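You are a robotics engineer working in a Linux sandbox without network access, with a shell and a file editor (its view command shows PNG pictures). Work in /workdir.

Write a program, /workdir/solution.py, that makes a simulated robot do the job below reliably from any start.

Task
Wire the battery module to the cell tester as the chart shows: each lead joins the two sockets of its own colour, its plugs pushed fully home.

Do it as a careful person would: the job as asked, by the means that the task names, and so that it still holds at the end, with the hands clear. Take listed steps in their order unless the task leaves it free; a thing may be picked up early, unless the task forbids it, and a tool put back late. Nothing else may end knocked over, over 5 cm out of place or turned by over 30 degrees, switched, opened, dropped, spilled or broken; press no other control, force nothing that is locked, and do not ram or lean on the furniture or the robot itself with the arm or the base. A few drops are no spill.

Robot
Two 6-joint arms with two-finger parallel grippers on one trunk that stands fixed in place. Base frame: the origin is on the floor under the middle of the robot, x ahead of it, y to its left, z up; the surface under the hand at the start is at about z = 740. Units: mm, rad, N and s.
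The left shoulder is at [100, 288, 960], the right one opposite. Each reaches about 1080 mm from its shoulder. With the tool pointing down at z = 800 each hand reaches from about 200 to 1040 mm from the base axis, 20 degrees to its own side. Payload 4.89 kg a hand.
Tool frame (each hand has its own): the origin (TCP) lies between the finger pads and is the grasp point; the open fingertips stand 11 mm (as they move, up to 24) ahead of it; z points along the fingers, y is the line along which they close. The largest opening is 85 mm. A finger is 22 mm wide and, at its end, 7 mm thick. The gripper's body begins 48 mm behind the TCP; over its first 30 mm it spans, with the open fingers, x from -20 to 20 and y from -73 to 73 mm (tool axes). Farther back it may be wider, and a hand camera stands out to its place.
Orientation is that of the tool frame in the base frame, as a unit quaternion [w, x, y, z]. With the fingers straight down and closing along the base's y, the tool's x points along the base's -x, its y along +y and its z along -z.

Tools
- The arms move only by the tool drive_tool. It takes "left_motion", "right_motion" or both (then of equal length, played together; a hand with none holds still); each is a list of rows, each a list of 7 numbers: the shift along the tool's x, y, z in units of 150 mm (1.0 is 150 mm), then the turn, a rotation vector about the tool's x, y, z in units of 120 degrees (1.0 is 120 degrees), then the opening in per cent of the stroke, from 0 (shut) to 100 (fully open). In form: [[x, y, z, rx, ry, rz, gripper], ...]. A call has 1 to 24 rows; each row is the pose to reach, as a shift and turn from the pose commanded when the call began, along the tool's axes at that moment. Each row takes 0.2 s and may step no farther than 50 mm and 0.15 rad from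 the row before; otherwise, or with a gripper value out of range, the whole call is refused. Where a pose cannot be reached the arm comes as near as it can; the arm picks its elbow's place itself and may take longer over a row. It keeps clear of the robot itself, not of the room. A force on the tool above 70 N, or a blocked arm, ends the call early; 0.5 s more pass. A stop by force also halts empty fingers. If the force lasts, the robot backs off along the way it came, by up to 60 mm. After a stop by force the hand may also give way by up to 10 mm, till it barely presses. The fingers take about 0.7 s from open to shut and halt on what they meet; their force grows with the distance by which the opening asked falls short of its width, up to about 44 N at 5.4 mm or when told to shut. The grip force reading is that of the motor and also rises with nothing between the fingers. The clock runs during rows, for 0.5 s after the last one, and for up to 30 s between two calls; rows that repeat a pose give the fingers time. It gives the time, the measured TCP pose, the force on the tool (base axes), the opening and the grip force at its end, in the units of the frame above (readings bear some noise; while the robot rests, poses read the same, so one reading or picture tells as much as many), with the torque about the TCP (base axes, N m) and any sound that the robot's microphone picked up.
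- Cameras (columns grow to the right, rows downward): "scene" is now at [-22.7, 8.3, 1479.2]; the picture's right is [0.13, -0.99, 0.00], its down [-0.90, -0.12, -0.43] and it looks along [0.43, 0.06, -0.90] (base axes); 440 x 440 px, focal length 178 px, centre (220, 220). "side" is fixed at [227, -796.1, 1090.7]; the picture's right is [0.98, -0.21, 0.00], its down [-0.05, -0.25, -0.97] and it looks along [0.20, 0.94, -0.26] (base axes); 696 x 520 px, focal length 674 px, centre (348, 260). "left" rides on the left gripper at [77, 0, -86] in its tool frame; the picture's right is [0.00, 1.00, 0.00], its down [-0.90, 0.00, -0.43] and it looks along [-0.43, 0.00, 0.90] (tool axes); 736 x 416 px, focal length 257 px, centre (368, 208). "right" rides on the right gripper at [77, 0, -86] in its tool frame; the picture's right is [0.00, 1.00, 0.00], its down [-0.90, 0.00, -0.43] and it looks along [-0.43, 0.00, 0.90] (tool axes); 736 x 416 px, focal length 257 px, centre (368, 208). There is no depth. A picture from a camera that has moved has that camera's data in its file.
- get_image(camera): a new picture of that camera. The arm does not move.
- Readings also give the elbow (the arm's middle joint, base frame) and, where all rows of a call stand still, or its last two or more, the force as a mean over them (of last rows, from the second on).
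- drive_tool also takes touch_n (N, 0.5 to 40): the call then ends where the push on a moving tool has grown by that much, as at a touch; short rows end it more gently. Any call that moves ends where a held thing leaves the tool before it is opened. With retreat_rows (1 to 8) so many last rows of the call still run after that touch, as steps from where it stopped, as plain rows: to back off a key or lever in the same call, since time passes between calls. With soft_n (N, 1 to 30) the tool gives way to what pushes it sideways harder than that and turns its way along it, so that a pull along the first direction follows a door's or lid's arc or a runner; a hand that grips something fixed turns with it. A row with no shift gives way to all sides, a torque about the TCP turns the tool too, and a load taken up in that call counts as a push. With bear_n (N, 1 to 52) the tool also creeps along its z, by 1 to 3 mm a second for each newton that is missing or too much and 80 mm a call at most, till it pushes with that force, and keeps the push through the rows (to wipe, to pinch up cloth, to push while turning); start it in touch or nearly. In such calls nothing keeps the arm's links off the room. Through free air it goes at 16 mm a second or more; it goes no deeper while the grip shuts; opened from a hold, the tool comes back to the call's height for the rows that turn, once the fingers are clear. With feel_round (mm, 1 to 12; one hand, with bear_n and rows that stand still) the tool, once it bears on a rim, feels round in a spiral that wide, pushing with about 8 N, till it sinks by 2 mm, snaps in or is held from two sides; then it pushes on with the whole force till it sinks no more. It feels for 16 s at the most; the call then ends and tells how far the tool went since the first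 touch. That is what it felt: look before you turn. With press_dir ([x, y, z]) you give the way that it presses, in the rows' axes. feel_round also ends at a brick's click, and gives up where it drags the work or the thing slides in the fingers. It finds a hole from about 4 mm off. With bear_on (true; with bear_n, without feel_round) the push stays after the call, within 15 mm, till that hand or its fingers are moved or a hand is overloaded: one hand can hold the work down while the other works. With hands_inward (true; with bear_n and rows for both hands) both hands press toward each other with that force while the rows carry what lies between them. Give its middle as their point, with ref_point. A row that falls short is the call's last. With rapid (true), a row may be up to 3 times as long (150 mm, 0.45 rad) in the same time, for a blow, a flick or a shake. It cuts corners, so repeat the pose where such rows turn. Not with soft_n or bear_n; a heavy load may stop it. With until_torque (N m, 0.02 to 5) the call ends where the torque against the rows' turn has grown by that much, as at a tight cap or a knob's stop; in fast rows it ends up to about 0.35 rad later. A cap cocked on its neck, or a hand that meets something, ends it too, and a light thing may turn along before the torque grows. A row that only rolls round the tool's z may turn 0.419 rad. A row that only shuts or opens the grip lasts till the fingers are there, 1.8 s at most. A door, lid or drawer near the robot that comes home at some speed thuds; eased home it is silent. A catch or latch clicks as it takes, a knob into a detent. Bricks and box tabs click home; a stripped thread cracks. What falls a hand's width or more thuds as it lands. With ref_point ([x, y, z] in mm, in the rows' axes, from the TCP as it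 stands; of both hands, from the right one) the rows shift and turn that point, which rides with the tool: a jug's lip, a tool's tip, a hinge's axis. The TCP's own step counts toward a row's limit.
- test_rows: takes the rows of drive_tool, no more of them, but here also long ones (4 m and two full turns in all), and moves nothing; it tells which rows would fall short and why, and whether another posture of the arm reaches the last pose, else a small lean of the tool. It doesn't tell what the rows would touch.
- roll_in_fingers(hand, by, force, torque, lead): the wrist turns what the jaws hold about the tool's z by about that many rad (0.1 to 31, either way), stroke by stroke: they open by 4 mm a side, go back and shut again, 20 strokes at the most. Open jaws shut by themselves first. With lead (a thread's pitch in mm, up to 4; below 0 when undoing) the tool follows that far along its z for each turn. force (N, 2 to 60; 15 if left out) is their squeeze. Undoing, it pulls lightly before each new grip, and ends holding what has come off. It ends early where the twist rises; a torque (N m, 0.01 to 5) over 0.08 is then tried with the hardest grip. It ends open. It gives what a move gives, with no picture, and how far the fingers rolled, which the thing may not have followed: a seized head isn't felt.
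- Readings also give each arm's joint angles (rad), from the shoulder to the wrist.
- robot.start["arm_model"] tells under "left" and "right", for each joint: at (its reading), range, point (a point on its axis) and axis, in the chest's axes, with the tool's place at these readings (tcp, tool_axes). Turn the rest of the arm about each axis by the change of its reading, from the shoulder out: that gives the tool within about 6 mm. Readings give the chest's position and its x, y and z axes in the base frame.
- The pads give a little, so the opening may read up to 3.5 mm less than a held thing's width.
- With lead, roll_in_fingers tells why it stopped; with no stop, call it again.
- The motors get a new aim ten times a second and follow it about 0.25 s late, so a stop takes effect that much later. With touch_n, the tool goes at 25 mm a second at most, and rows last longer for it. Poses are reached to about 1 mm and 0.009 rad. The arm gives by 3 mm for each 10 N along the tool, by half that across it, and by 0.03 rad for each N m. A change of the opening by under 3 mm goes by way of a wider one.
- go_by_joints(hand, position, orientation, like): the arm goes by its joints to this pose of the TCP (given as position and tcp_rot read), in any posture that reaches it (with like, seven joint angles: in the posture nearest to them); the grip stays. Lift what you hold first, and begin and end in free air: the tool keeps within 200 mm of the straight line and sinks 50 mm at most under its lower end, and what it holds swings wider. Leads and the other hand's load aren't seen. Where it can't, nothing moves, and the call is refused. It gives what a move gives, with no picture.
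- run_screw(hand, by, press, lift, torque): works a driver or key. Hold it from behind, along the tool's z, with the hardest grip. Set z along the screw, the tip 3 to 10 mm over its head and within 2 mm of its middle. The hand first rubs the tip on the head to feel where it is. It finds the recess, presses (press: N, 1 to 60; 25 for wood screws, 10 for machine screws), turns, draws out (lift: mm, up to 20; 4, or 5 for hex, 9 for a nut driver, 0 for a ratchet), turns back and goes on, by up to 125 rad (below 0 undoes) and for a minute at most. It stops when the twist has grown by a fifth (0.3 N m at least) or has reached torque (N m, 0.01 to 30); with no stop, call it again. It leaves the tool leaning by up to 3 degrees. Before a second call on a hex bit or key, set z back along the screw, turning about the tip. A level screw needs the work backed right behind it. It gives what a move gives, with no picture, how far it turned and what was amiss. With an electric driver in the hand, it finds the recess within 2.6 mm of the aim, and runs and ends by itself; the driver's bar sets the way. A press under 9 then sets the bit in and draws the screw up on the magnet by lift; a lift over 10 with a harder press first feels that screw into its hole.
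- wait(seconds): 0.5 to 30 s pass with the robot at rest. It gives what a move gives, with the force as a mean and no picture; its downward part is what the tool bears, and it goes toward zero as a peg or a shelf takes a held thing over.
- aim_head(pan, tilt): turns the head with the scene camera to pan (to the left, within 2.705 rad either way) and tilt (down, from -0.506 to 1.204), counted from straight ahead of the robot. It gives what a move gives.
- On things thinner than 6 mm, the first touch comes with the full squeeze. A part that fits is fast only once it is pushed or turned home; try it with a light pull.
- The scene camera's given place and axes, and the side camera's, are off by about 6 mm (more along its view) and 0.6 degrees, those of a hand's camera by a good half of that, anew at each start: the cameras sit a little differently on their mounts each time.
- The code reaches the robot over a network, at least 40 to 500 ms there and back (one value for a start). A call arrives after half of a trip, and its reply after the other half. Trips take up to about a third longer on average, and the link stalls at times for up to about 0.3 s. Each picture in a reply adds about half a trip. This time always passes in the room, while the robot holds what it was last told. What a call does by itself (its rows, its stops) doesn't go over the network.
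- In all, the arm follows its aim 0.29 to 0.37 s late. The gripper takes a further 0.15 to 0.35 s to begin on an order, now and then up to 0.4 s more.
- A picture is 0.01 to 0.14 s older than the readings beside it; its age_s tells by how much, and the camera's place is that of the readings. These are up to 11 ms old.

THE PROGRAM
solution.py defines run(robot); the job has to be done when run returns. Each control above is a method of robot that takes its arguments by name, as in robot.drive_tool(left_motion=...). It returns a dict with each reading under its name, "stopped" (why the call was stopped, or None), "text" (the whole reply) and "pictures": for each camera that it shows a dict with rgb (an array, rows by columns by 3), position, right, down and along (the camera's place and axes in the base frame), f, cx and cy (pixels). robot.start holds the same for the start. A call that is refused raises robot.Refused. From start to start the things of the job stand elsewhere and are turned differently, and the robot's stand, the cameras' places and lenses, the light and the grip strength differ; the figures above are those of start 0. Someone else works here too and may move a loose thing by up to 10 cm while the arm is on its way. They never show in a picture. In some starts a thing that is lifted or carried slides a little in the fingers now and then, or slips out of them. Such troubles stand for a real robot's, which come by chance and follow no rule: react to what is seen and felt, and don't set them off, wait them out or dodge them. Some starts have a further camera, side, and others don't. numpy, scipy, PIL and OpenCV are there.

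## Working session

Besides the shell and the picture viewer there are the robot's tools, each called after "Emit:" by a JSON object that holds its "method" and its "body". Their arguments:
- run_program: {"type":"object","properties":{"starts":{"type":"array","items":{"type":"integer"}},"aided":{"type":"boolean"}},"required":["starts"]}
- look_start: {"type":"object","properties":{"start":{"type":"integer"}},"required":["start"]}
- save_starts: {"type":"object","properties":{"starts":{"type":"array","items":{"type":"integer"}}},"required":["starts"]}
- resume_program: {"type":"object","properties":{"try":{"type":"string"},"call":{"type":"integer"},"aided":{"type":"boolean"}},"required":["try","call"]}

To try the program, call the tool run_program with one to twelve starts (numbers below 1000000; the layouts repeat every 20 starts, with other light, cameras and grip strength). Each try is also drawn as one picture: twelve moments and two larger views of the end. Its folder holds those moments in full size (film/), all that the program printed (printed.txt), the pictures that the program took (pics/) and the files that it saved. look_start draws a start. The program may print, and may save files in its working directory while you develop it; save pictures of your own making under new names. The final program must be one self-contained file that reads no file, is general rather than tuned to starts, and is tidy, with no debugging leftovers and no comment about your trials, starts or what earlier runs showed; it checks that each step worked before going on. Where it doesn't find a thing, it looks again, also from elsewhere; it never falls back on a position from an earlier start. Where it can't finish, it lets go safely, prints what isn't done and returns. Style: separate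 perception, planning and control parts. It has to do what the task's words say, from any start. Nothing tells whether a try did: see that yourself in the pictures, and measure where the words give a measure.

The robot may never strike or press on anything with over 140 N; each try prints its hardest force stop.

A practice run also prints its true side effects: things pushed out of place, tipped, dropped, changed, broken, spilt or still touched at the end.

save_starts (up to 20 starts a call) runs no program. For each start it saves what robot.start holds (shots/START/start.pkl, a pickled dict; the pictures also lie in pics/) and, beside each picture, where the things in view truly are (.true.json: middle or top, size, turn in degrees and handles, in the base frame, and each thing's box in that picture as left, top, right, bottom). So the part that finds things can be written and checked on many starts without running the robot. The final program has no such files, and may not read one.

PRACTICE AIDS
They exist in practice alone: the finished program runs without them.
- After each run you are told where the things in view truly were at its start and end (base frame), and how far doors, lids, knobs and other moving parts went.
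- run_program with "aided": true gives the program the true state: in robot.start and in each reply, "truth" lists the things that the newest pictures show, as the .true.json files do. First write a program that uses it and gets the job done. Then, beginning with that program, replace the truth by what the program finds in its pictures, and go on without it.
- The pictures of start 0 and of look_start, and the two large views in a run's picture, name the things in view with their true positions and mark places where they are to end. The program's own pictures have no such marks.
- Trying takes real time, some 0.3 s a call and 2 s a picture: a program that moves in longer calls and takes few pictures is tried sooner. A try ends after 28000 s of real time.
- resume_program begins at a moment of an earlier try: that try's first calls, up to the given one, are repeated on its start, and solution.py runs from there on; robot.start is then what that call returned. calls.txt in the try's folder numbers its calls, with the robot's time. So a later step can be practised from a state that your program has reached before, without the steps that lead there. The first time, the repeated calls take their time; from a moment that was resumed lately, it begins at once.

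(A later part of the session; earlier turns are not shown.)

```bash
cd /workdir && cat src/p3.py
```

```text
# ------------------------------------------------------------------------------------------------
# Planning
# ------------------------------------------------------------------------------------------------

GRASP_TILT = np.radians(12)
PLUG_OPENING = 20.0
CABLE_OPENING = 15.0
WIDEST_YAW = np.radians(125)

# How far a wired lead hangs out from the devices at least, and how far from its socket a half-wired one ends.
LEAST_SAG = 105.0
TRAILING_LENGTH = 335.0

# Each arm turns about an upright axis. Over the bench a wrist has to keep off its own and the other's.
SHOULDER_AXIS = np.array([60.0, 420.0])
OWN_SHOULDER_GAP = 282.0
OTHER_SHOULDER_GAP = 310.0
HAND_LENGTH = 240.0


@dataclass
class Hold:
    """How a plug sits in the fingers: its centre in tool axes, and the tilt that makes it level."""
    colour: str
    offset: np.ndarray
    tilt: float

    @classmethod
    def of(cls, plug, position, axes):
        pin = axes.T @ plug.axes[:, 0]
        return cls(plug.colour, axes.T @ (plug.centre - position) * [1, 0, 1], np.arctan2(pin[2], -pin[0]))

    def plug(self, position, axes):
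        return Plug(self.colour, position + axes @ self.offset, axes @ tool_axes(0, self.tilt).T)

    def pose_for(self, plug):
        """The tool's pose that puts the plug level at another plug's place and yaw."""
        axes = tool_axes(plug.yaw, self.tilt)
        return plug.centre - axes @ self.offset, axes


@dataclass
class Care:
    """The leads that the fingers have to miss, whether their backs may brush these aside, and the cost of that."""
    avoided: list
    brushing: bool = False
    cost: float = 0.0


@dataclass
class Spot:
    """A place to grip a lead: the way that it runs toward a plug, and how far behind that plug it is."""
    place: np.ndarray
    yaw: float
    distance: float
    opening: float
    care: Care


@dataclass
class Pull:
    """Grip a lead at a spot, lift it, carry it to goal while turning it, and lay it down."""
    spot: Spot
    lift: float
    goal: np.ndarray
    turn: float
    cost: float

    @property
    def grip_yaw(self):
        return wrap(2 * (self.spot.yaw + self.turn / 2)) / 2 - self.turn / 2


class Belt:
    """The part of the bench that finished cables hang over."""

    def __init__(self, survey, colours):
        self.outlines = []
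        inward = heading(np.mean([panel.yaw for panel in survey.panels]))
        for colour in colours:
            sockets = np.array([panel.socket(colour) for panel in survey.panels])
            least = sockets.mean(0) + circle(16)[:9] @ [(sockets[0] - sockets[1]) / 2, -LEAST_SAG * inward]
            cloud = survey.cloud(colour)[0]
            near = np.linalg.norm(cloud[:, None] - sockets, axis=2).sum(1) < LEAD_LENGTH + 50
            crowd = cKDTree(cloud).query_ball_point(cloud, 10.0, return_length=True) >= 5
            self.outlines.append(cv2.convexHull(np.vstack([least, cloud[near & crowd]])[:, :2].astype(np.float32)))

    def clearance(self, point):
        """How far outside the belt a point is; negative inside."""
        return min((-cv2.pointPolygonTest(outline, (float(point[0]), float(point[1])), True)
                    for outline in self.outlines), default=np.inf)


def shoulder_distance(point, sign):
    return np.linalg.norm(point[:2] - SHOULDER_AXIS * [1, sign])


def reach_margin(wrist_places, sign):
    """By how much an arm's wrist keeps off the shoulders at these places; sign is 1 for the left arm."""
    return min(min(shoulder_distance(place, sign) - OWN_SHOULDER_GAP,
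                   shoulder_distance(place, -sign) - OTHER_SHOULDER_GAP) for place in wrist_places)


def best_reach_margin(*wrist_places):
    return max(reach_margin(wrist_places, sign) for sign in (1, -1))


def wrist_place(position, axes):
    return position - HAND_LENGTH * axes[:, 2]


def lead_order(places, panels, surveys):
    """Leads in the middle first, before cables cover them, and the one that will hang out farthest last.

    But no lead comes before one that lies on it. surveys: one of the left half, one of the right.
    """
    middle = np.mean([panel.centre for panel in panels], 0)
    aside = {colour: places.get(colour, middle)[1] - middle[1] for colour in COLOURS}
    slackest = min(COLOURS, key=lambda c: np.linalg.norm(panels[0].socket(c) - panels[1].socket(c)))
    order = sorted(COLOURS, key=lambda colour: (colour == slackest, abs(aside[colour])))
    stacked = [(upper, lower) for lower, upper in itertools.permutations(order, 2)
               if surveys[0 if aside[upper] + aside[lower] > 0 else 1].lies_over(upper, lower)]
    for upper, lower in stacked * 3:
        if order.index(upper) < order.index(lower):
            continue
        if order.index(upper) < order.index(slackest):
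            order.insert(order.index(lower), order.pop(order.index(upper)))
        else:
            order.append(order.pop(order.index(lower)))
    return order


def connections(plugs, devices, panels):
    """The left plug goes to the left device, so the lead doesn't twist; the longer way first."""
    pairs = zip(sorted(plugs, key=lambda p: -p.centre[1]), sorted(devices, key=lambda d: -panels[d].centre[1]))
    return sorted(pairs, key=lambda pair: -abs((pair[0].centre - panels[pair[1]].socket(pair[0].colour))[1]))


def plug_grasp(plug, bench_z, raised=0.0):
    """The tool's pose with the fingertips astride a plug's body."""
    tilt = GRASP_TILT + plug.pitch
    axes = tool_axes(plug.yaw, tilt)
    tips = plug.point(-1.0)
    tips[2] = max(tips[2] - 3.5, bench_z + 1.3 + FINGER_HALF_WIDTH * abs(np.sin(tilt))) + raised
    return tips - FINGER_REACH * axes[:, 2], axes


def spot_grasp(spot, yaw, bench_z):
    return np.array([*spot.place[:2], max(spot.place[2] - 8.0, bench_z - 0.5) + FINGER_REACH]), tool_axes(yaw)


def hand_clears_devices(position, axes, panels):
    fingers = lattice([-11, 11], [-18, 18], [FINGER_REACH, 0])
    links = lattice([-20, 20], [-42, 0, 42], [-20, -40])
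    body = lattice([-20, 20], [-66, -33, 33, 66], [-62, -80])
    wrist = np.array([[*(39 * spoke), z] for spoke in circle(12) for z in (-75, -95, -120)])
    camera = lattice([55, 100], [-46, 0, 46], [-68, -100])
    hand = np.vstack([part.reshape(-1, 3) for part in (fingers, links, body, wrist, camera)])
    return not any(panel.covers(position + hand @ axes.T, 4.0).any() for panel in panels)


def finger_space(position, axes, opening):
    """Points that the fingers pass on their way down, and how far to the side each one lies."""
    yaw = hand_yaw(axes)
    lean = axes[:, 2] @ heading(yaw)
    local = lattice(np.arange(-25.0, 26, 2), np.arange(-30.0, 31, 2), np.arange(0.0, 56, 2)).reshape(-1, 3)
    ahead, aside, above = local.T
    local = local[(abs(aside) <= opening / 2 + 8 + 0.2 * above) & (above >= lean * ahead - 1.5)
                  & (ahead <= 12 + max(-lean, 0) * above) & (ahead >= -12 - max(lean, 0) * above)]
    return position + FINGER_REACH * axes[:, 2] + local @ level_axes(yaw).T, abs(local[:, 1])


def other_colours(colour):
    return [c for c in COLOURS if c != colour]


def can_reach_plug(plug, survey):
    grasp = plug_grasp(plug, survey.bench_z)
    return (plug.misfit < 0.3 and abs(plug.yaw) < WIDEST_YAW and abs(plug.pitch) < 0.45
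            and hand_clears_devices(*grasp, survey.panels) and best_reach_margin(wrist_place(*grasp)) > 0)


def free_plug_grasp(plug, survey):
    """A grasp with nothing in the fingers' way and no cable over the plug, or None."""
    over = lattice(np.arange(-20.0, 38, 2), np.arange(-6.0, 7, 2), np.arange(9.0, 56, 2)).reshape(-1, 3)
    over = plug.place(over[:, :1] * [1, 0, 0]) + (over * [0, 1, 1]) @ level_axes(plug.yaw).T
    covered = survey.occupied(over, other_colours(plug.colour)).sum()
    for raised in (0.0, 3.5):
        grasp = plug_grasp(plug, survey.bench_z, raised)
        points, aside = finger_space(*grasp, PLUG_OPENING)
        covered + survey.blocked(points[aside > 9]).sum() and print("  clutter", raised, covered, survey.blocked(points[aside > 9]).sum())  # dev
        if covered + survey.blocked(points[aside > 9]).sum() < 8:
            return grasp
    return None


def spot_is_free(survey, spot, yaw):
    grasp = spot_grasp(spot, yaw, survey.bench_z)
    points, aside = finger_space(*grasp, spot.opening)
    points = points[(points[:, 2] > survey.bench_z + 1) & ((aside < spot.opening / 2 + 5) | (not spot.care.brushing))]
    return hand_clears_devices(*grasp, survey.panels) and survey.blocked(points, spot.care.avoided).sum() < 4


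def grip_spots(survey, plug, care):
    """Spots on a plug's front half, on its pin, and on the straight stretches of its cable."""
    if plug.misfit < 0.3:
        for along, opening in ((12.0, PLUG_OPENING), (28.0, CABLE_OPENING), (35.0, CABLE_OPENING)):
            yield Spot(plug.point(along), plug.yaw, 0.0, opening, care)
    points, along = survey.trace(plug)
    tried = np.zeros(len(points), bool)
    for k in np.flatnonzero((along > 42) & (along < 280)):
        distances = np.linalg.norm(points - points[k], axis=1)
        stretch = distances < 14
        if tried[k] or stretch.sum() < 7 or np.ptp(along[stretch]) < 18:
            continue
        tried |= distances < 6
        slope, place = np.polyfit(along[stretch] - along[k], points[stretch], 1)
        scatter = (points[stretch] - place) @ leftward(bearing(slope))
        if scatter.std() < 2.2 and np.hypot(*slope[:2]) > 0.6:
            yield Spot(place, bearing(-slope), along[k], CABLE_OPENING, care)


def pulled_pose(plug, spot, goal, turn):
    """Where a pull leaves a plug: a short end of cable moves with the fingers, a long one trails."""
    carried = level_axes(turn) @ (plug.centre - spot.place)
    trailing = bearing(carried + plug.centre - goal)
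    swing = wrap(trailing - bearing(carried)) * ramp(np.linalg.norm(carried), 40.0, 150.0)
    return goal + level_axes(swing) @ carried, bearing(carried) + swing if spot.distance else plug.yaw + turn


class LeadPlanner:
    """Plans the moves that bring one lead's loose plugs into the open.

    seated: the lead's plugs that are in their sockets. on_top: whether it lies over the finished cables.
    """

    def __init__(self, survey, belt, plugs, seated, on_top):
        self.survey, self.belt, self.plugs, self.seated, self.on_top = survey, belt, plugs, seated, on_top
        self.colour = plugs[0].colour

    def within_reach(self, point, length):
        return all(np.linalg.norm((point - plug.point(BODY_HALF[0]))[:2]) < length for plug in self.seated)

    def trailed_clearance(self, centre):
        """How near to the belt a lying plug is dragged when the lead's other plug goes to a socket."""
        aways = [(centre - panel.socket(self.colour)) * (1 - UP) for panel in self.survey.panels]
        dragged = [centre - away * (1 - TRAILING_LENGTH / np.linalg.norm(away))
                   for away in aways if np.linalg.norm(away) > TRAILING_LENGTH and not self.seated]
        return max(min(map(self.belt.clearance, dragged), default=np.inf), self.belt.clearance(centre) - 40)

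    def can_pick(self, plug):
        return (self.on_top or self.belt.clearance(plug.centre) > 12) and can_reach_plug(plug, self.survey)

    def may_fall(self, plug):
        """Whether a plug is over the bench's edge, or doesn't show though no cables hide it."""
        return plug.centre[0] < self.survey.edge or (plug.is_guess and self.belt.clearance(plug.centre) > 40)

    def next_step(self, devices):
        """A plug and the device that it goes to, or None for the device if it has to be drawn out first."""
        pairs = connections(self.plugs, devices, self.survey.panels)
        ready = [(plug, device) for plug, device in pairs if self.can_pick(plug)]
        if ready and any(map(self.may_fall, self.plugs)):
            return ready[0]
        for plug in sorted(self.plugs, key=lambda plug: not plug.is_guess):
            if not self.can_pick(plug):
                return plug, None
        for plug, _ in ready[1:]:
            if self.trailed_clearance(plug.centre) < 20:
                return plug, None
        return ready[0]

    def place_cost(self, centre, yaw):
        """How bad a place is for a plug: under the belt, on other things, near an edge or hard to reach."""
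        survey = self.survey
        patch = lattice(np.arange(-30.0, 40, 4), np.arange(-24.0, 25, 4), [0.0]).reshape(-1, 3) @ level_axes(yaw).T
        patch += [*centre[:2], survey.bench_z + 3]
        inside = max(16 - self.belt.clearance(centre + PIN_TIP * heading(yaw)), 30 - self.belt.clearance(centre),
                     36 - self.trailed_clearance(centre), 0)
        crowded = (survey.blocked(patch, other_colours(self.colour))
                   | ~(survey.on_mat(patch) | survey.occupied(patch, [self.colour])))
        inland = centre[0] - survey.edge
        cramped = 15 - best_reach_margin(centre - 50 * heading(yaw))
        behind = centre[0] + 70 - min(panel.centre[0] for panel in survey.panels)
        return (1.5 * inside + 250 * crowded.mean() + 0.5 * max(100 - inland, 0) + 4 * max(55 - inland, 0)
                + 1.5 * max(cramped, 0) + 2 * max(behind, 0))

    def partner_cost(self, plug, partner, spot, goal, centre):
        """How bad a pull is for the lead's other plug: it is pushed toward the edge, met or passed."""
        moved = partner.centre + (goal - spot.place) * ramp(spot.distance, 50.0, 250.0)
        overhang = min(partner.centre[0], self.survey.edge + 50) - moved[0]
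        apart = (centre - moved)[1] * np.sign((plug.centre - partner.centre)[1])
        return 4 * max(overhang, 0) + 2 * max(50 - np.linalg.norm((moved - centre)[:2]), 0) + max(15 - apart, 0)

    def way_is_open(self, spot, goal):
        """Whether the fingers can go from a spot to a goal, past devices and other things, and let go there."""
        survey = self.survey
        if (not self.within_reach(goal, LEAD_LENGTH - max(spot.distance, 20) - 25)
                or goal[0] < max(235, survey.edge - 40) or self.belt.clearance(goal) < 0
                or any(panel.covers(goal, 60.0) for panel in survey.panels) or best_reach_margin(spot.place, goal) < 0):
            return False
        way = (np.linspace(spot.place, goal, 10)[3:, None] + 20 * level_ring(6)).reshape(-1, 3)
        way[:, 2] = survey.bench_z + 12
        return survey.cluttered(way[way[:, 0] > survey.edge + 15]).sum() < 3

    def best_pull_from(self, spot, plug, partners):
        turn = float(np.clip(np.clip(spot.yaw, -1.0, 1.0) - spot.yaw, -1.6, 1.6)) if spot.distance < 80 else 0.0
        lift = 14.0 if self.belt.clearance(spot.place) > 14 else self.survey.bench_z + 72 - spot.place[2]
        lengths = np.arange(75.0 if plug.is_guess else 30.0, 200.0, 15.0)
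        pulls = []
        for way, length in itertools.product(np.radians(np.arange(-165, 181, 15)), lengths):
            goal = spot.place - length * heading(way)
            if not self.way_is_open(spot, goal):
                continue
            centre, yaw = pulled_pose(plug, spot, goal, turn)
            cost = self.place_cost(centre, yaw) + sum(self.partner_cost(plug, p, spot, goal, centre) for p in partners)
            cost += 3 * max(25 - self.belt.clearance(goal), 0) + 0.3 * max(self.survey.edge + 20 - goal[0], 0)
            cost += 8 * abs(wrap(way - spot.yaw)) + 0.05 * length + spot.care.cost
            pulls.append(Pull(spot, lift, goal, turn, cost))
        return min(pulls, key=lambda pull: pull.cost, default=None)

    def best_pull(self, plug, partners, care, failed):
        """The best pull from the first few free spots: untried ones outside the belt and near the plug."""
        def rank(spot):
            tried = any(np.linalg.norm(spot.place - place) < 15 for place in failed)
            return tried, 0 if self.on_top else -min(self.belt.clearance(spot.place), 22.0)

        spots = (spot for spot in sorted(grip_spots(self.survey, plug, care), key=rank)
                 if (self.on_top or failed or self.belt.clearance(spot.place) > 0)
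                 and spot_is_free(self.survey, spot, wrap(2 * spot.yaw) / 2))
        pulls = filter(None, (self.best_pull_from(spot, plug, partners) for spot in spots))
        best, least = None, np.inf
        for handicap, pull in zip(range(0, 120, 20), pulls):
            if pull.cost + handicap < least:
                best, least = pull, pull.cost + handicap
            if least < handicap + 20:
                break
        return best

    def plan_pull(self, plug, care, failed):
        """A pull near the plug, else where its cable comes into sight; after failures a poorer one will do."""
        partners = [other for other in self.plugs if other is not plug]
        limit = max(self.place_cost(plug.centre, plug.yaw), 60) + 40 * (1 + len(failed)) + care.cost
        for end in (plug, self.survey.hidden_plug(self.colour, self.plugs + self.seated)):
            pull = end and self.best_pull(end, partners, care, failed)
            print("pull", plug.centre, self.belt.clearance(plug.centre), self.trailed_clearance(plug.centre), end is plug, pull and (*pull.spot.place, pull.spot.distance, pull.grip_yaw, pull.lift, *pull.goal[:2], pull.turn, pull.cost), limit, len(care.avoided), care.brushing)  # dev
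            if pull and pull.cost < limit:
                return pull
        return None

    def plan_rest(self, plug):
        """A free place on the mat near a plug, to lay it down again."""
        yaw = float(np.clip(plug.yaw, -1.0, 1.0))
        places = plug.centre + lattice(np.arange(-150.0, 31, 15), np.arange(-90.0, 91, 15), [0.0]).reshape(-1, 3)
        places = [p for p in places if p[0] > 260 and self.within_reach(p, LEAD_LENGTH - 70)
                  and best_reach_margin(p - 50 * heading(yaw)) > 30] + [plug.centre]
        place = min(places, key=lambda p: self.place_cost(p, yaw) + 0.05 * np.linalg.norm(p - plug.centre))
        return Plug(plug.colour, np.array([*place[:2], self.survey.bench_z + BODY_HALF[2]]), level_axes(yaw))
```

```bash
cd /workdir && sed -n 1,290p src/p4.py
```

```text
# ------------------------------------------------------------------------------------------------
# Control
# ------------------------------------------------------------------------------------------------

TRAVEL_HEIGHT = 905.0
CARRY_HEIGHT = 27.0

# A plug counts as home if the pictures and the arm's travel show it at least this far in.
LEAST_SEEN_DEPTH = HOME_DEPTH - 3.2
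LEAST_PUSHED_DEPTH = HOME_DEPTH - 1.5


class Trouble(Exception):
    """A step didn't work; the hand lets go, backs off and looks again."""


class Arm:
    """One arm with its gripper and camera. aim is the commanded pose, position the measured one."""

    def __init__(self, robot, side):
        self.robot, self.side = robot, side
        self.sign = 1 if side == "left" else -1
        self.mount = None
        self._read(robot.start)
        self.aim, self.aim_axes = self.position, self.axes
        self.opening = min(self.gap, 85.0) if self.gap > 14 else 0.0

    def _read(self, reply):
        self.position = np.array(reply[self.side + "_position"], float)
        w, x, y, z = reply[self.side + "_tcp_rot"]
        self.axes = Rotation.from_quat([x, y, z, w]).as_matrix()
        self.force = np.array(reply[self.side + "_force"], float)
        self.gap = float(reply[self.side + "_finger_gap"])

    def drive(self, position=None, axes=None, opening=None, step=45.0, hold=0, loaded=False, **options):
        """Go straight to a pose, by step a row; returns why the move was stopped, or None."""
        goal = self.aim if position is None else np.asarray(position, float)
        goal_axes = self.aim_axes if axes is None else axes
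        self.opening = self.opening if opening is None else opening
        while True:
            shift = self.aim_axes.T @ (goal - self.aim)
            turn = Rotation.from_matrix(self.aim_axes.T @ goal_axes).as_rotvec()
            count = int(np.ceil(max(np.linalg.norm(shift) / step, np.linalg.norm(turn) / 0.14, 1)))
            shares = np.minimum(np.arange(1, min(count + hold, 24) + 1) / count, 1.0)
            rows = [[*(shift * s / 150), *(turn * s / np.radians(120)), self.opening / 0.85] for s in shares]
            reply = self.robot.drive_tool(**{self.side + "_motion": np.array(rows).tolist()}, **options)
            self._read(reply)
            if reply["stopped"] or "bear_n" in options:
                self.aim, self.aim_axes = self.position, self.axes
                return reply["stopped"]
            self.aim = self.aim + self.aim_axes @ shift * shares[-1]
            self.aim_axes = self.aim_axes @ Rotation.from_rotvec(turn * shares[-1]).as_matrix()
            if shares[-1] == 1:
                break
        return None if loaded else self._check_arrival()

    def _check_arrival(self):
        """Why the tool isn't at its aim, or None; what is left of the error corrects the next move."""
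        for waited in (False, True):
            error = self.position - self.aim
            drift = Rotation.from_matrix(self.axes @ self.aim_axes.T).as_rotvec()
            if np.linalg.norm(error) < 8 and np.linalg.norm(drift) < 0.08:
                self.aim = self.aim + 0.4 * error
                self.aim_axes = Rotation.from_rotvec(0.3 * drift).as_matrix() @ self.aim_axes
                return None
            if not waited:
                self._read(self.robot.wait(seconds=1.0))
        self.aim, self.aim_axes = self.position, self.axes
        return "the pose is out of reach"

    def move(self, *pose, **options):
        stopped = self.drive(*pose, **options)
        if stopped:
            raise Trouble(stopped)

    def creep(self, position, axes=None, step=5.0):
        """A slow move that ends in Trouble if the tool meets or tugs at anything."""
        self.move(position, axes, step=step, touch_n=4.0)

    def settle_at(self, position, axes, tolerance=0.7):
        for _ in range(4):
            self.move(position, axes, step=6)
            if np.all(abs(self.position - position) < tolerance):
                break

    def grip(self, opening):
        self.drive(opening=opening, hold=1, loaded=True)

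    def rise(self, height=TRAVEL_HEIGHT):
        """Go straight up, feeling for a hooked cable on the first part."""
        if self.aim[2] < 850:
            self.creep([*self.aim[:2], min(height, 850.0)], step=8)
        if self.aim[2] < height - 5:
            self.move([*self.aim[:2], height])

    def travel(self, position, axes, opening=None):
        """Go to a pose by way of a height that clears the devices."""
        self.rise()
        above = np.array([*position[:2], max(position[2], TRAVEL_HEIGHT)])
        if abs(hand_yaw(self.aim_axes) - hand_yaw(axes)) > 2.8:
            self.move((self.aim + above) / 2, tool_axes())
        self.move(above, axes, opening=opening)
        if position[2] < TRAVEL_HEIGHT:
            self.move(position, axes, step=20)

    def park(self):
        self.rise(950.0)
        self.move([380, 540 * self.sign, 1040], tool_axes(), opening=85.0)

    def look(self):
        self._read(self.robot.wait(seconds=0.5))
        view = View(self.robot.get_image(camera=self.side)["pictures"][self.side], self.mount)
        view.hide_gripper(self.position, self.axes, self.gap)
        return view

    def holds_plug(self):
        return 9.5 < self.gap < 13.8


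class Job:
    """The wiring job: what is known of the bench, and the steps that change it."""

    def __init__(self, robot):
        self.robot = robot
        self.arms = [Arm(robot, "left"), Arm(robot, "right")]
        self.panels = []
        self.bench_z = BENCH_Z
        self.edge = None
        self.shifts = itertools.cycle((0.0, 18.0, -18.0))
        self.order = []
        self.places = {}
        self.seated = set()
        self.proud = []
        self.topmost = None
        self.failed_spots = []

    @property
    def middle(self):
        return np.mean([panel.centre for panel in self.panels], 0)

    def use(self, arm):
        if arm is not self.arm:
            self.arm.park()
        self.arm = arm

    def use_nearer_arm(self, *wrist_places):
        def effort(arm):
            stretch = max(shoulder_distance(place, arm.sign) for place in wrist_places)
            return stretch + 1000 * (reach_margin(wrist_places, arm.sign) < 0) - 110 * (arm is self.arm)

        self.use(min(self.arms, key=effort))

    # -- Looking

    def set_up(self):
        """Calibrate each hand's camera on the device on its side, and plan the order of the leads."""
        for arm in self.arms:
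            arm.park()
        for device, arm in enumerate(self.arms):
            self.use(arm)
            self.calibrate_camera(device)
        self.bench_z = self.middle[2] - SOCKET_HEIGHT
        surveys = []
        for arm in self.arms[::-1]:
            self.use(arm)
            surveys.insert(0, self.survey(self.middle[1] + 150 * arm.sign))
        for colour in COLOURS:
            centres = [plug.centre for survey in surveys for plug in survey.loose_plugs(colour)[:2]]
            if centres:
                self.places[colour] = np.mean(centres, 0)
        self.order = lead_order(self.places, self.panels, surveys)
        print(self.order, list(self.places))  # dev

    def find_devices(self):
        """Roughly where the two socket rows are, the left one first."""
        panels = []
        for x, y in itertools.product((410, 480, 340), (100, 0, 200, -100)):
            self.arm.travel([x, y * self.arm.sign, 980], tool_axes(0, 0.3), 85.0)
            for found in find_panels(self.arm.look(), BENCH_Z + SOCKET_HEIGHT):
                panels = [p for p in panels if np.linalg.norm(p.centre - found.centre) > 150] + [found]
            if len(panels) >= 2:
                return sorted(panels[-2:], key=lambda panel: -panel.centre[1])
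        raise Trouble("the module and the tester weren't found")

    def calibrate_camera(self, device):
        """Find the camera's true mount and a device's pose from seven views of its sockets."""
        arm = self.arm
        for attempt in range(4):
            if attempt or not self.panels:
                self.panels[device:] = self.find_devices()[device:]
            panel = self.panels[device]
            views = []
            for back, aside, up, *angles in ((120, 0, 150, 0, 15, 0), (90, 45, 95, -32, 20, 0),
                                             (100, 0, 80, 0, 42, 22), (90, -45, 95, 32, 20, 0),
                                             (100, 0, 80, 0, 42, -22), (75, 0, 60, 0, 20, 0),
                                             (95, 0, 110, 0, 0, 0)):
                arm.move(panel.centre + level_axes(panel.yaw) @ [-back, aside + 8 * attempt, up],
                         tool_axes(*(np.radians(angles) + [panel.yaw, 0, 0])))
                views.append(arm.look())
                if len(views) == 1:
                    panel = search_panel(views[0], panel) or panel
            solved = calibrate(views, panel)
            if solved is not None:
                arm.mount, self.panels[device] = solved
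                return
        raise Trouble("the sockets couldn't be measured")

    def survey(self, y):
        """Look at the bench round y from three places, and update the devices' poses."""
        y = np.clip(y, -320, 320) + next(self.shifts)
        views = []
        for back, aside, up, tilt in ((170, 55, 145, 0), (170, -55, 145, 0), (235, 0, 122, 10)):
            position = [self.middle[0] - back, y + aside * self.arm.sign, self.middle[2] + up]
            self.arm.travel(position, tool_axes(0, np.radians(tilt)), 85.0)
            views.append(self.arm.look())
        for device, panel in enumerate(self.panels):
            follow = follow_panel if abs(panel.centre[1] - y) < 200 else track_panel
            found = follow(views, panel)
            if found is not None and np.linalg.norm(found.centre - panel.centre) > 2:
                print("  device moved", device, found.centre - panel.centre, found.yaw - panel.yaw)  # dev
                self.panels[device] = found
        if self.edge is None:
            self.edge = front_edge(views, self.middle)
            print("edge", self.edge)  # dev
        return Survey(views, self.panels, self.bench_z, self.edge)

    def find_ends(self, colour):
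        """Survey where a lead was last seen, then along its cable or elsewhere, until its plugs show.

        A plug that stays hidden is given as a guess, to be drawn out by its cable.
        """
        offsets = [self.places.get(colour, self.middle)[1] - self.middle[1]]
        offsets += sorted((-240, 0, 240), key=lambda offset: abs(offset - offsets[0]))
        guessed = False
        while offsets:
            offset = np.clip(offsets.pop(0), -260, 260)
            self.use_nearer_arm(self.middle + [-150, offset, 0])
            survey = self.survey(self.middle[1] + offset)
            plugs = survey.loose_plugs(colour)
            print("ends", colour, *[(*p.centre, p.yaw, p.pitch, p.misfit) for p in plugs])  # dev
            if len(plugs) != len(self.open_devices(colour)):
                for device in (0, 1):
                    self.note_depth(survey.views, device, colour)
            wanted = len(self.open_devices(colour))
            if len(plugs) >= wanted:
                return survey, plugs[:wanted]
            guess = survey.hidden_plug(colour, plugs + self.seated_plugs(colour))
            print("  guess", guess and (*guess.centre, guess.yaw))  # dev
            if guess is not None and guessed:
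                return survey, (plugs + [guess])[-wanted:]
            if guess is not None:
                guessed = True
                offsets.insert(0, np.mean([plug.centre[1] for plug in plugs + [guess] * 2]) - self.middle[1])
        raise Trouble("a plug wasn't found")

    def note_depth(self, views, device, colour):
        """Note from pictures whether a socket holds its plug; returns how far that is in, or None."""
        depth = plug_depth(views, self.panels[device], colour)
        if depth:
            self.seated.add((colour, device))
        elif depth is not None:
            self.seated.discard((colour, device))
        return depth

    def open_devices(self, colour):
        return [device for device in (0, 1) if (colour, device) not in self.seated]

    def seated_plugs(self, colour):
        return [seated_plug(self.panels[device], colour) for device in (0, 1) if (colour, device) in self.seated]

    # -- Handling cables and plugs

    def choose_pull(self, planner, plug):
        """Plan a pull; if there is no good one, look from straight above and also try with less care."""
        others = other_colours(plug.colour)
        cares = [Care(others), Care(others, True, 30.0), Care(list(filter(self.seated_plugs, others)), True, 110.0)]
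        pull = planner.plan_pull(plug, cares[0], self.failed_spots)
        if pull is None or pull.cost > 50:
            self.arm.travel([max(plug.centre[0], 330) + 70, plug.centre[1], TRAVEL_HEIGHT], tool_axes(), 85.0)
            planner.survey.views.append(self.arm.look())
            pulls = [planner.plan_pull(plug, care, self.failed_spots) for care in cares]
            pull = min(filter(None, pulls), key=lambda pull: pull.cost, default=None)
        self.failed_spots.append(pull.spot.place if pull else plug.centre)
        if pull is None:
            raise Trouble("there is no free place to grip the lead")
        return pull
```

```bash
cd /workdir && sed -n 290,560p src/p4.py; cat dev/harness.py; cat dev/inject.py
```

```text
    def draw_out(self, planner, plug):
        """Move a plug that can't be picked into the open; after a failure it is pulled higher and harder."""
        failures = len(self.failed_spots)
        pull = self.choose_pull(planner, plug)
        self.use_nearer_arm(pull.spot.place, pull.goal)
        self.grip_spot(planner.survey, pull.spot, pull.grip_yaw)
        arm = self.arm
        arm.creep(arm.aim + max(pull.lift, 14 * (1 + failures % 3)) * UP)
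        arm.move([*pull.goal[:2], arm.aim[2]], tool_axes(pull.grip_yaw + pull.turn), step=5,
                 touch_n=4.0 + min(failures, 3))
        arm.drive([*pull.goal[:2], self.bench_z + FINGER_REACH + 3], step=6, touch_n=3.0)
        arm.grip(pull.spot.opening)
        arm.rise()
        self.failed_spots.clear()

    def grip_spot(self, survey, spot, yaw):
        arm = self.arm
        position, axes = spot_grasp(spot, yaw, self.bench_z)
        arm.travel([*position[:2], self.bench_z + 100], axes, spot.opening)
        survey.views.append(arm.look())
        if not spot_is_free(survey, spot, yaw):
            raise Trouble("something lies beside the lead")
        arm.move(position + 14 * UP, axes, step=12)
        if arm.drive(position, axes, step=2, touch_n=3.0, loaded=True):
            arm.move(arm.aim + 0.5 * UP, loaded=True)
        arm.grip(0.0)
        print("  cable", arm.gap, arm.position - position)  # dev
        if not 0.9 < arm.gap < spot.opening - 6.5:
            raise Trouble("the fingers missed the lead")

    def pick(self, survey, plug):
        """Grip a plug where it lies; None if a closer look shows something in the way."""
        arm = self.arm
        position, axes = plug_grasp(plug, self.bench_z)
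        arm.travel([*position[:2], self.bench_z + 100], axes, PLUG_OPENING)
        near = arm.look()
        survey.views.append(near)
        rough = fit_plug(survey.views, plug, ANY_POSE)
        seen = rough and fit_plug([near], resting_pose(rough, self.bench_z), SAME_HEIGHT)
        seen and print("pick", plug.colour, seen.centre[:2], seen.yaw, seen.misfit, "free", rough.centre - seen.centre, rough.pitch, rough.misfit, abs(seen.centre[2] - self.bench_z - 6) < 0.1)  # dev
        if seen is None or seen.misfit > 0.3 or np.linalg.norm(seen.centre - plug.centre) > 8:
            raise Trouble("the plug is no longer where it was")
        grasp = free_plug_grasp(seen, survey)
        if grasp is None:
            return None
        position, axes = grasp
        arm.move(position + 16 * UP, axes, step=15)
        arm.drive(position, axes, step=4, touch_n=4.0)
        if arm.position[2] > position[2] + 5:
            raise Trouble("the fingers met something on the way down")
        arm.grip(0.0)
        hold = Hold.of(seen, arm.position, arm.axes)
        print("  grip", arm.gap, arm.position - position)  # dev
        if not arm.holds_plug():
            raise Trouble("the fingers didn't close on the plug alone")
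        return hold

    def socket_pose(self, hold, device, depth):
        return hold.pose_for(seated_plug(self.panels[device], hold.colour, depth))

    def carry(self, hold, device):
        """Bring the held plug in front of its socket, aiming by a fresh look at the device."""
        arm = self.arm
        position, axes = self.socket_pose(hold, device, -22)
        arm.creep([*arm.aim[:2], position[2] + CARRY_HEIGHT], step=8)
        height = CARRY_HEIGHT
        for _ in range(4):
            position, axes = self.socket_pose(hold, device, -22)
            arm.creep(position + height * UP, axes, step=10)
            before, panel = self.panels[device], follow_panel([arm.look()], self.panels[device])
            if panel is None:
                print("  panel hidden", height)  # dev
                height += 20
                continue
            print("  panel", (panel.centre - before.centre)[:2], panel.yaw - before.yaw)  # dev
            self.panels[device] = panel
            if np.linalg.norm(panel.socket(hold.colour) - before.socket(hold.colour)) < 6:
                break
        else:
            raise Trouble("the sockets aren't where they were")
        arm.creep(*self.socket_pose(hold, device, -8), step=8)
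        along, aside = slip_in_hand(arm.look(), hold.plug(arm.position, arm.axes))
        if abs(along) > 2.5 or not arm.holds_plug():
            raise Trouble("the plug has slid in the fingers")
        hold.offset[1] += np.clip(aside, -1.0, 1.0)

    def enter(self, hold, device):
        """Set the pin into its hole, feeling round for it if it meets the front instead."""
        arm = self.arm
        inward = heading(self.panels[device].yaw)
        at_front, axes = self.socket_pose(hold, device, 0)
        arm.settle_at(at_front - 3 * inward, axes)
        arm.move(at_front + 6 * inward, axes, step=3, loaded=True)
        print("  enter", (arm.position - at_front) @ level_axes(self.panels[device].yaw), arm.force)  # dev
        if -arm.force @ inward < 5.0:
            return
        arm.look()  # dev
        touched = arm.position
        arm.move(touched + 1.5 * inward, loaded=True)
        arm.drive(hold=1, bear_n=13.0, feel_round=5.0, press_dir=(axes.T @ inward).tolist())
        print("  felt", (arm.position - at_front) @ level_axes(self.panels[device].yaw), arm.force)  # dev
        arm.look()  # dev
        if (arm.position - touched) @ inward < 8:
            arm.move(arm.position - 14 * inward, step=4)
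            raise Trouble("the pin didn't find its hole")

    def push_home(self, hold, device):
        """Push the held plug on until it stands firm, and let it go; returns how far it seemed to go in."""
        arm = self.arm
        inward = heading(self.panels[device].yaw)
        at_front, _ = self.socket_pose(hold, device, 0)
        for length in (max(HOME_DEPTH + 6 - (arm.aim - at_front) @ inward, 5), 3, 4, 4):
            arm.move(arm.aim + length * inward, step=3, loaded=True)
            depth = (arm.position - at_front) @ inward
            print("  push", depth, arm.force)  # dev
            if -arm.force @ inward > 16:
                break
        arm.move(arm.position, step=3, loaded=True)
        arm.grip(PLUG_OPENING)
        arm.rise(850.0)
        return depth

    def push_again(self, colour, device, depth):
        """Grip a plug that stands out of its socket and push it home."""
        plug = seated_plug(self.panels[device], colour, depth)
        position, axes = plug_grasp(plug, self.bench_z)
        self.arm.travel(position + 45 * UP, axes, PLUG_OPENING)
        self.arm.creep(position, axes)
        self.arm.grip(0.0)
        if not self.arm.holds_plug():
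            raise Trouble("the fingers didn't close on the plug alone")
        self.push_home(Hold.of(plug, self.arm.position, self.arm.axes), device)

    def lay_down(self, hold, rest):
        """Take the held plug back to the bench and let it go."""
        arm = self.arm
        position, axes = hold.pose_for(rest)
        height = max(arm.aim[2], position[2] + SOCKET_HEIGHT + CARRY_HEIGHT - BODY_HALF[2])
        arm.creep([*arm.aim[:2], height])
        arm.creep([*position[:2], height], axes, step=10)
        arm.drive(position + UP, axes, step=5, touch_n=3.0)
        arm.grip(PLUG_OPENING)
        arm.rise()

    def let_go(self):
        """Open the fingers and rise; give way to a cable that holds them, and edge past the other arm."""
        arm = self.arm
        if arm.opening < CABLE_OPENING:
            arm.grip(PLUG_OPENING)
        for inward in (15, -30, 45, 60):
            low = arm.aim
            try:
                return arm.rise()
            except Trouble:
                tug = arm.force
                arm.drive(low, step=6)
            if np.hypot(*tug[:2]) > 2:
                lean = Rotation.from_rotvec(-0.35 * leftward(bearing(tug))).as_matrix()
                arm.drive(low + 30 * heading(bearing(tug)), lean @ tool_axes(hand_yaw(arm.axes)), step=4, touch_n=5.0)
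            else:
                arm.drive(low - [8, inward * np.sign(low[1]), 0], opening=30.0, step=4, touch_n=3.0)
        return arm.rise()

    # -- The job

    def work_on(self, colour):
        """One step toward having a lead wired: free a plug, or plug one in."""
        survey, plugs = self.find_ends(colour)
        if not plugs:
            return
        self.places[colour] = np.mean([plug.centre for plug in plugs], 0)
        belt = Belt(survey, [c for c in COLOURS if not self.open_devices(c)])
        planner = LeadPlanner(survey, belt, plugs, self.seated_plugs(colour), colour == self.topmost)
        plug, device = planner.next_step(self.open_devices(colour))
        hold = None
        if device is not None:
            self.use_nearer_arm(wrist_place(*plug_grasp(plug, self.bench_z)), self.panels[device].socket(colour))
            hold = self.pick(survey, plug)
        if hold is None:
            self.draw_out(planner, plug)
            return
        self.topmost = colour
        try:
            self.carry(hold, device)
            self.enter(hold, device)
        except Trouble as trouble:
            print("!", trouble, self.arm.gap, self.arm.position, self.arm.force)  # dev
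            self.arm.look()  # dev
            if self.arm.holds_plug():
                self.lay_down(hold, planner.plan_rest(plug))
            raise
        pushed = self.push_home(hold, device)
        self.seated.add((colour, device))
        view = self.arm.look()
        self.panels[device] = follow_panel([view], self.panels[device]) or self.panels[device]
        seen = self.note_depth([view], device, colour)
        if seen and (seen < LEAST_SEEN_DEPTH or pushed < LEAST_PUSHED_DEPTH):
            print("! again", seen, pushed)  # dev
            self.push_again(colour, device, min(seen, HOME_DEPTH))

    def attempt(self, step, *arguments):
        """Do a step and tell whether it worked; if it didn't, the hand is freed."""
        try:
            step(*arguments)
            return True
        except (Trouble, ValueError) as trouble:
            print(f"A step went wrong: {trouble}")
            self.let_go()
            return False

    def insist(self, step):
        if not any(self.attempt(step) for _ in range(3)):
            raise Trouble(f"the step {step.__name__} keeps failing")

    def wire_lead(self, colour):
        """Work on a lead until it is wired, or for as long as that gets on."""
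        self.failed_spots.clear()
        outcomes = []
        while self.open_devices(colour) and len(outcomes) < 14 and outcomes[-5:] != [False] * 5:
            outcomes.append(self.attempt(self.work_on, colour))

    def inspect(self):
        """Look at all sockets from close by, and note the plugs that are missing or stand out."""
        self.proud = []
        for device, panel in enumerate(self.panels):
            self.use_nearer_arm(panel.centre)
            views = []
            for aside in (35, -35):
                position = panel.centre + level_axes(panel.yaw) @ [-40, aside, 88]
                self.arm.travel(position, tool_axes(panel.yaw), 85.0)
                views.append(self.arm.look())
            self.panels[device] = follow_panel(views, panel) or panel
            for colour in COLOURS:
                depth = self.note_depth(views, device, colour)
                if depth and depth < LEAST_SEEN_DEPTH:
                    self.proud.append((colour, device, depth))

    def left_over(self):
        return ([f"the {c} plug isn't in the {DEVICES[d]}" for c in COLOURS for d in self.open_devices(c)]
                + [f"the {c} plug isn't fully home in the {DEVICES[d]}" for c, d, _ in self.proud])

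    def wire(self):
        """Wire, inspect and mend until all is right."""
        self.insist(self.set_up)
        for _ in range(4):
            for plug in self.proud:
                self.attempt(self.push_again, *plug)
            for colour in self.order:
                self.wire_lead(colour)
            self.insist(self.inspect)
            if not self.left_over():
                break
        self.survey(self.middle[1])  # dev
        print("panels", *[(*p.centre, p.yaw) for p in self.panels])  # dev

    def stand_clear(self):
        self.let_go()
        self.arm.park()


def run(robot):
    job = Job(robot)
    faults = []
    for part, failure in ((job.wire, "the work was given up"), (job.stand_clear, "the hand isn't clear")):
        try:
            part()
        except (Trouble, robot.Refused) as trouble:
            faults.append(f"{failure} ({trouble})")
    faults += job.left_over()
    print("Not done: " + "; ".join(faults) if faults else "All five leads are wired.")


# ---- dev harness
import pickle as _pk, builtins as _b, traceback as _tb, time as _tm, zlib as _z
_out = None
_rec = []
def _f(x):
    if isinstance(x, (float, np.floating)): return f"{x:.2f}".replace("0.", ".") if abs(x) < 1 else f"{x:.1f}" if abs(x) < 100 else f"{x:.0f}"
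    if isinstance(x, (tuple, list, np.ndarray)): return "(" + " ".join(_f(y) for y in x) + ")"
    return str(x)
def print(*a, **k):
    if a and a[0] != "calibration": a = [_f(x) for x in a]
    if _out: _b.print(f"[{len(_rec)}]", *a, file=_out, flush=True)
    else: _b.print(f"[{len(_rec)}]", *a)
class _Rec:
    def __init__(s, r): s._r = r; s.start = r.start; s.Refused = r.Refused
    def __getattr__(s, n):
        def f(**k):
            o = getattr(s._r, n)(**k); _rec.append((n, k, o)); return o
        return f
_run = run
def run(robot):
    global _out
    _out = open("out.txt", "w"); np.set_printoptions(suppress=True, linewidth=200, legacy="1.25")
    t = _tm.time()
    try: _run(_Rec(robot))
    except Exception: print(_tb.format_exc()); _b.print("CRASH")
    print("real", round(_tm.time() - t), "cpu", round(_tm.process_time()))
    _pk.dump((robot.start, _rec), open("rec.pkl", "wb"))

# ---- fault injection: let the plug go on the way
_carry = Job.carry; _n = [0]
def _carry2(self, hold, device):
    _n[0] += 1
    rng = np.random.default_rng(int(abs(self.middle[1]) * 1000) // 5000 + _n[0])
    if _n[0] in (3, 7, 11):
        arm = self.arm; share = rng.choice([0.0, 0.5, 0.8, 1.0, 1.0])
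        position, axes = self.socket_pose(hold, device, -22)
        arm.creep([*arm.aim[:2], position[2] + CARRY_HEIGHT], step=8)
        turn = Rotation.from_matrix(axes @ arm.aim_axes.T).as_rotvec()
        if share: arm.creep(arm.aim + share * (position + CARRY_HEIGHT * UP - arm.aim), Rotation.from_rotvec(share * turn).as_matrix() @ arm.aim_axes, step=10)
        arm.grip(18.0); arm.grip(0.0)
        print("! INJECTED drop", hold.colour, device, share, arm.gap)
        raise Trouble("injected")
    return _carry(self, hold, device)
Job.carry = _carry2
```

```bash
cd /workdir && sed -n '/^\[34[0-9]\]/,/^\[515\]/p' runs/014_start2012/out.txt | cut -c1-200 | head -70; echo; sed -n '/^\[49[0-9]\]/,/^\[580\]/p' runs/014_start2013/out.txt | cut -c1-200 | head -40; cat dev/m.py; cat dev/common.py; cat dev/calls.py
```

```text
[342]   slip (.64 -1.2) .02
[345]   enter (5.9 -.96 -.10) (-2.4 -2.1 -1.0)
[346]   push 19.8 (-16.9 -2.7 2.4)
[351]   depth black 19.5 .04
[361]   device moved 1 (.53 2.1 .00) -.00
[361] ends black (442 212 744 1.4 .03 .04)
[365] pick black (442 211) 1.4 .04 free (.21 1.1 -1.6) .05 .05 True
[368]   grip 12.1 (1.3 .83 .85)
[372]   panel (.17 -1.1) .01
[375]   slip (3.1 -1.2) .02
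[375] ! the plug has slid in the fingers 12.1 (562 162 805) (-.20 .40 -.10)
[383] A step went wrong: the plug has slid in the fingers
[392] ends black (473 211 745 1.3 .04 .04)
[396] pick black (473 210) 1.3 .03 free (.37 .91 -.93) .03 .04 True
[399]   grip 11.8 (.99 .11 -.05)
[403]   panel (-.64 .39) .00
[406]   slip (3.2 -1.3) .02
[406] ! the plug has slid in the fingers 11.8 (559 162 805) (-.30 -1.3 .10)
[414] A step went wrong: the plug has slid in the fingers
[423] ends black (476 210 744 1.2 .02 .04)
[427] pick black (476 209) 1.2 .04 free (.43 .95 -.88) .01 .05 True
[430]   grip 12.1 (.20 -.25 1.2)
[434]   panel (.12 -.13) -.00
[437]   slip (2.9 -1.2) .03
[437] ! the plug has slid in the fingers 12.1 (560 163 805) (-.20 .20 .40)
[445] A step went wrong: the plug has slid in the fingers
[454] ends black (462 195 744 1.2 .02 .04)
[458] pick black (462 194) 1.2 .05 free (.44 .96 -1.1) .03 .05 True
[461]   grip 12.0 (-.33 .61 .15)
[465]   panel (.04 -.15) .00
[468]   slip (3.5 -1.3) .02
[468] ! the plug has slid in the fingers 12.0 (561 160 805) (.30 .20 -1.1)
[476] A step went wrong: the plug has slid in the fingers
[485] ends black (465 196 744 1.2 .03 .04)
[489] pick black (465 195) 1.2 .05 free (.45 .93 -.95) .03 .05 True
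[492]   grip 11.8 (.05 .14 .15)
[496]   panel (-.38 .36) .00
[499]   slip (2.4 -1.1) .02
[501]   enter (5.0 -.78 .60) (-1.5 -3.0 -.30)
[502]   push 18.6 (-17.5 -3.4 3.9)
[507]   depth black 20.1 .04
[518] ends red (476 -103 744 -.06 .03 .06) (472 9.8 743 .00 -.14 .10)
[518] pull (476 -103 744) -3.4 inf True (432 -100 742 44.0 -.02 14.0 380 -70.4 .00 7.3) 171 4 False
[528]   cable 2.7 (-.04 1.1 2.8)
[543]   device moved 1 (-1.1 -1.7 .00) -.00
[543] ends red (422 -71.0 745 -.02 .01 .04) (476 10.7 744 -.01 -.05 .11)
[543] pull (476 10.7 744) -20.5 inf True (431 12.2 742 46.3 -.08 14.0 353 57.2 .00 8.0) 193 4 False
[551]   cable 2.3 (.82 -.37 1.8)
[566] ends red (398 53.5 745 -.06 -.05 .04) (422 -70.4 745 -.07 -.01 .04)
[570] pick red (422 -70.3) -.06 .03 free (-.29 -.09 .60) -.00 .04 True
[573]   grip 12.3 (.52 -.90 .15)
[577]   panel (-.14 .41) .00
[580]   slip (-.30 .67) .02
[582]   enter (6.4 .37 -.60) (-2.4 1.3 .30)
[583]   push 19.0 (-18.7 2.7 3.9)
[588]   depth red 17.6 .03
[599] ends red (406 56.9 745 1.1 .01 .04)
[603] pick red (406 56.7) 1.1 .04 free (-.01 .23 -.42) .02 .04 True
[606]   grip 12.0 (.42 .21 .05)
[610]   panel (-.15 1.4) -.01
[613]   slip (-.04 .51) .02
[615]   enter (6.0 .05 .50) (-1.8 -.30 .50)
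[616]   push 18.8 (-18.5 -3.0 5.9)
[621]   depth red 18.1 .03
[631]   depth black 19.5 .05
[631]   depth blue 18.0 .04
[631]   depth green 17.2 .03
[631]   depth yellow 18.5 .04
[631]   depth red 17.8 .03
[641]   depth black 19.3 .05

[490]   slip (-.17 1.9) .12
[493]   enter (5.6 -.36 -.89) (-1.6 .60 -1.9)
[494]   push 19.1 (-17.0 .50 -.30)
[499]   depth blue 16.9 .03
[509] ends blue (470 239 744 1.6 -.01 .02)
[513] pick blue (469 233) 1.6 .27 free (.44 5.9 -.81) -.06 .15 True
[516]   grip 12.1 (-.05 .14 .41)
[520]   panel (-.87 .41) .01
[523]   slip (5.1 1.5) .34
[523] ! the plug has slid in the fingers 12.1 (598 227 806) (.60 .00 .70)
[531] A step went wrong: the plug has slid in the fingers
[540] ends blue (472 242 744 1.4 .00 .03)
[544] pick blue (471 240) 1.4 .18 free (.71 2.0 -.56) -.06 .10 True
[547]   grip 11.8 (-.09 .18 .51)
[551]   panel (-.16 .16) .00
[554]   slip (.86 1.5) .21
[556]   enter (5.4 -.05 .19) (-2.3 -2.9 1.2)
[557]   push 18.1 (-20.9 -1.1 3.7)
[562]   depth blue 17.7 .02
[572]   depth black 20.2 .06
[572]   depth blue 18.2 .03
[572]   depth green 17.7 .03
[572]   depth yellow 17.8 .03
[572]   depth red 18.0 .03
[582]   depth black 19.7 .04
[582]   depth blue 16.9 .03
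[582]   depth green 17.4 .03
[582]   depth yellow 18.0 .03
[582]   depth red 17.9 .03
[592] panels (647 188 784 .02) (658 -67.0 784 .00)
[594] All five leads are wired.
[594] real 1044 cpu 60
# m.py cols run:call ... : montage over several runs
exec(open('/workdir/dev/common.py').read())
ims=[];Rs={}
for a in sys.argv[2:]:
    r,i=a.split(':'); R=Rs.setdefault(r,None) or Run(r); Rs[r]=R; v=R.view(int(i)); im=v.rgb[::-1,::-1].copy(); cv2.putText(im,f'{r} {v.i}',(5,18),0,.55,(255,0,255),2); ims.append(im)
save(ims,int(sys.argv[1]))
import re,pickle,time,sys,glob,json
for _f in (1,2,3,4): exec(compile(open(f'/workdir/src/p{_f}.py').read(),f'src/p{_f}.py','exec'))
np.set_printoptions(suppress=True,linewidth=200,legacy="1.25")
PIN = turned_part((14, 1.8), (27, 2.0), (32, 1.5), (PIN_TIP, 0.7))
def draw(im,v,plug,col=(255,0,255),s=1):
    for part in (BODY,RELIEF,PIN):
        h=cv2.convexHull(((v.project(plug.centre+part@plug.axes.T)+.5)*s-.5).astype(np.float32))
        cv2.polylines(im,[np.round(h*16).astype(np.int32)],True,col,1,cv2.LINE_AA,4)
class Run:
    def __init__(s,d):
        d=glob.glob('/workdir/runs/'+d)[0] if not d.startswith('/') else d
        s.start,s.rec=pickle.load(open(d+'/rec.pkl','rb')); s.M={}; s.panels=[]
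        s.log=open(d+'/out.txt').read()
        cal=[np.array(re.search(r'calibration \d+ \[(.*)\]',l)[1].split(),float) for l in open(d+'/out.txt') if 'calibration' in l]
        for side,c,o in zip(('left','right'),cal[-2:],(('black','blue','green','yellow','red'),('black','red','blue','green','yellow'))):
            s.M[side]=c[4:]; s.panels.append(Panel(c[:3],c[3],o))
        s.P=[i+1 for i,r in enumerate(s.rec) if r[0]=='get_image']; s.bench=np.mean([p.centre[2] for p in s.panels])-45
    def view(s,i):
        i=max(k for k in s.P if k<=i)
        side,p=list(s.rec[i-1][2]['pictures'].items())[0]; rd=s.rec[i-2][2]; q=list(rd[side+'_tcp_rot'])
        v=View(p,s.M[side]); v.rgb=p['rgb']; v.tcp=np.array(rd[side+'_position']); v.tool=Rotation.from_quat(q[1:]+q[:1]).as_matrix(); v.gap=rd[side+'_finger_gap']; v.i=i
        v.hide_gripper(v.tcp,v.tool,v.gap); return v
    def survey(s,i,n=3):
        vs=[s.view(k) for k in [k for k in s.P if k<=i][-n:]]
        if not hasattr(s,'edge'):
            c=int(re.search(r'\[(\d+)\] \(\w+ \w+ \w+ \w+ \w+\)',s.log)[1]); s.setup=c
            s.edge=front_edge([s.view(k) for k in [k for k in s.P if k<=c][-6:]],np.mean([p.centre for p in s.panels],0))
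        return Survey(vs,[track_panel(vs,p) or p for p in s.panels],s.bench,s.edge)
RGB={'black':(255,255,255),'blue':(0,255,255),'green':(160,255,0),'yellow':(255,150,0),'red':(255,0,200)}
def save(ims,cols,name='a'):
    while len(ims)%cols: ims.append(0*ims[0])
    cv2.imwrite(f'/workdir/dev/{name}.png',np.vstack([np.hstack(ims[r:r+cols]) for r in range(0,len(ims),cols)])[...,::-1])
# calls.py run a b : pose, joints and force per call
exec(open('/workdir/dev/common.py').read())
R=Run(sys.argv[1])
for i in range(int(sys.argv[2]),int(sys.argv[3])+1):
    n,k,o=R.rec[i-1]
    if n=='get_image': print(i,'pic'); continue
    side='left' if 'left_motion' in k else 'right' if 'right_motion' in k else None
    if not side: print(i,n); continue
    q=o[side+'_tcp_rot']; A=Rotation.from_quat(list(q[1:])+[q[0]]).as_matrix(); last=np.array(k[side+'_motion'][-1])
    print(i,side,len(k[side+'_motion']),(last[:3]*150).round(),(last[3:6]*120).round(),'->',np.round(o[side+'_position']),'yaw %.2f z'%wrap(bearing(A[:,1])-np.pi/2),A[:,2].round(2),'F',np.round(o[side+'_force'],1),'gap',round(o[side+'_finger_gap'],1),'J',np.round(o[side+'_joint angles'],2),(o['stopped'] or '')[:30])
```

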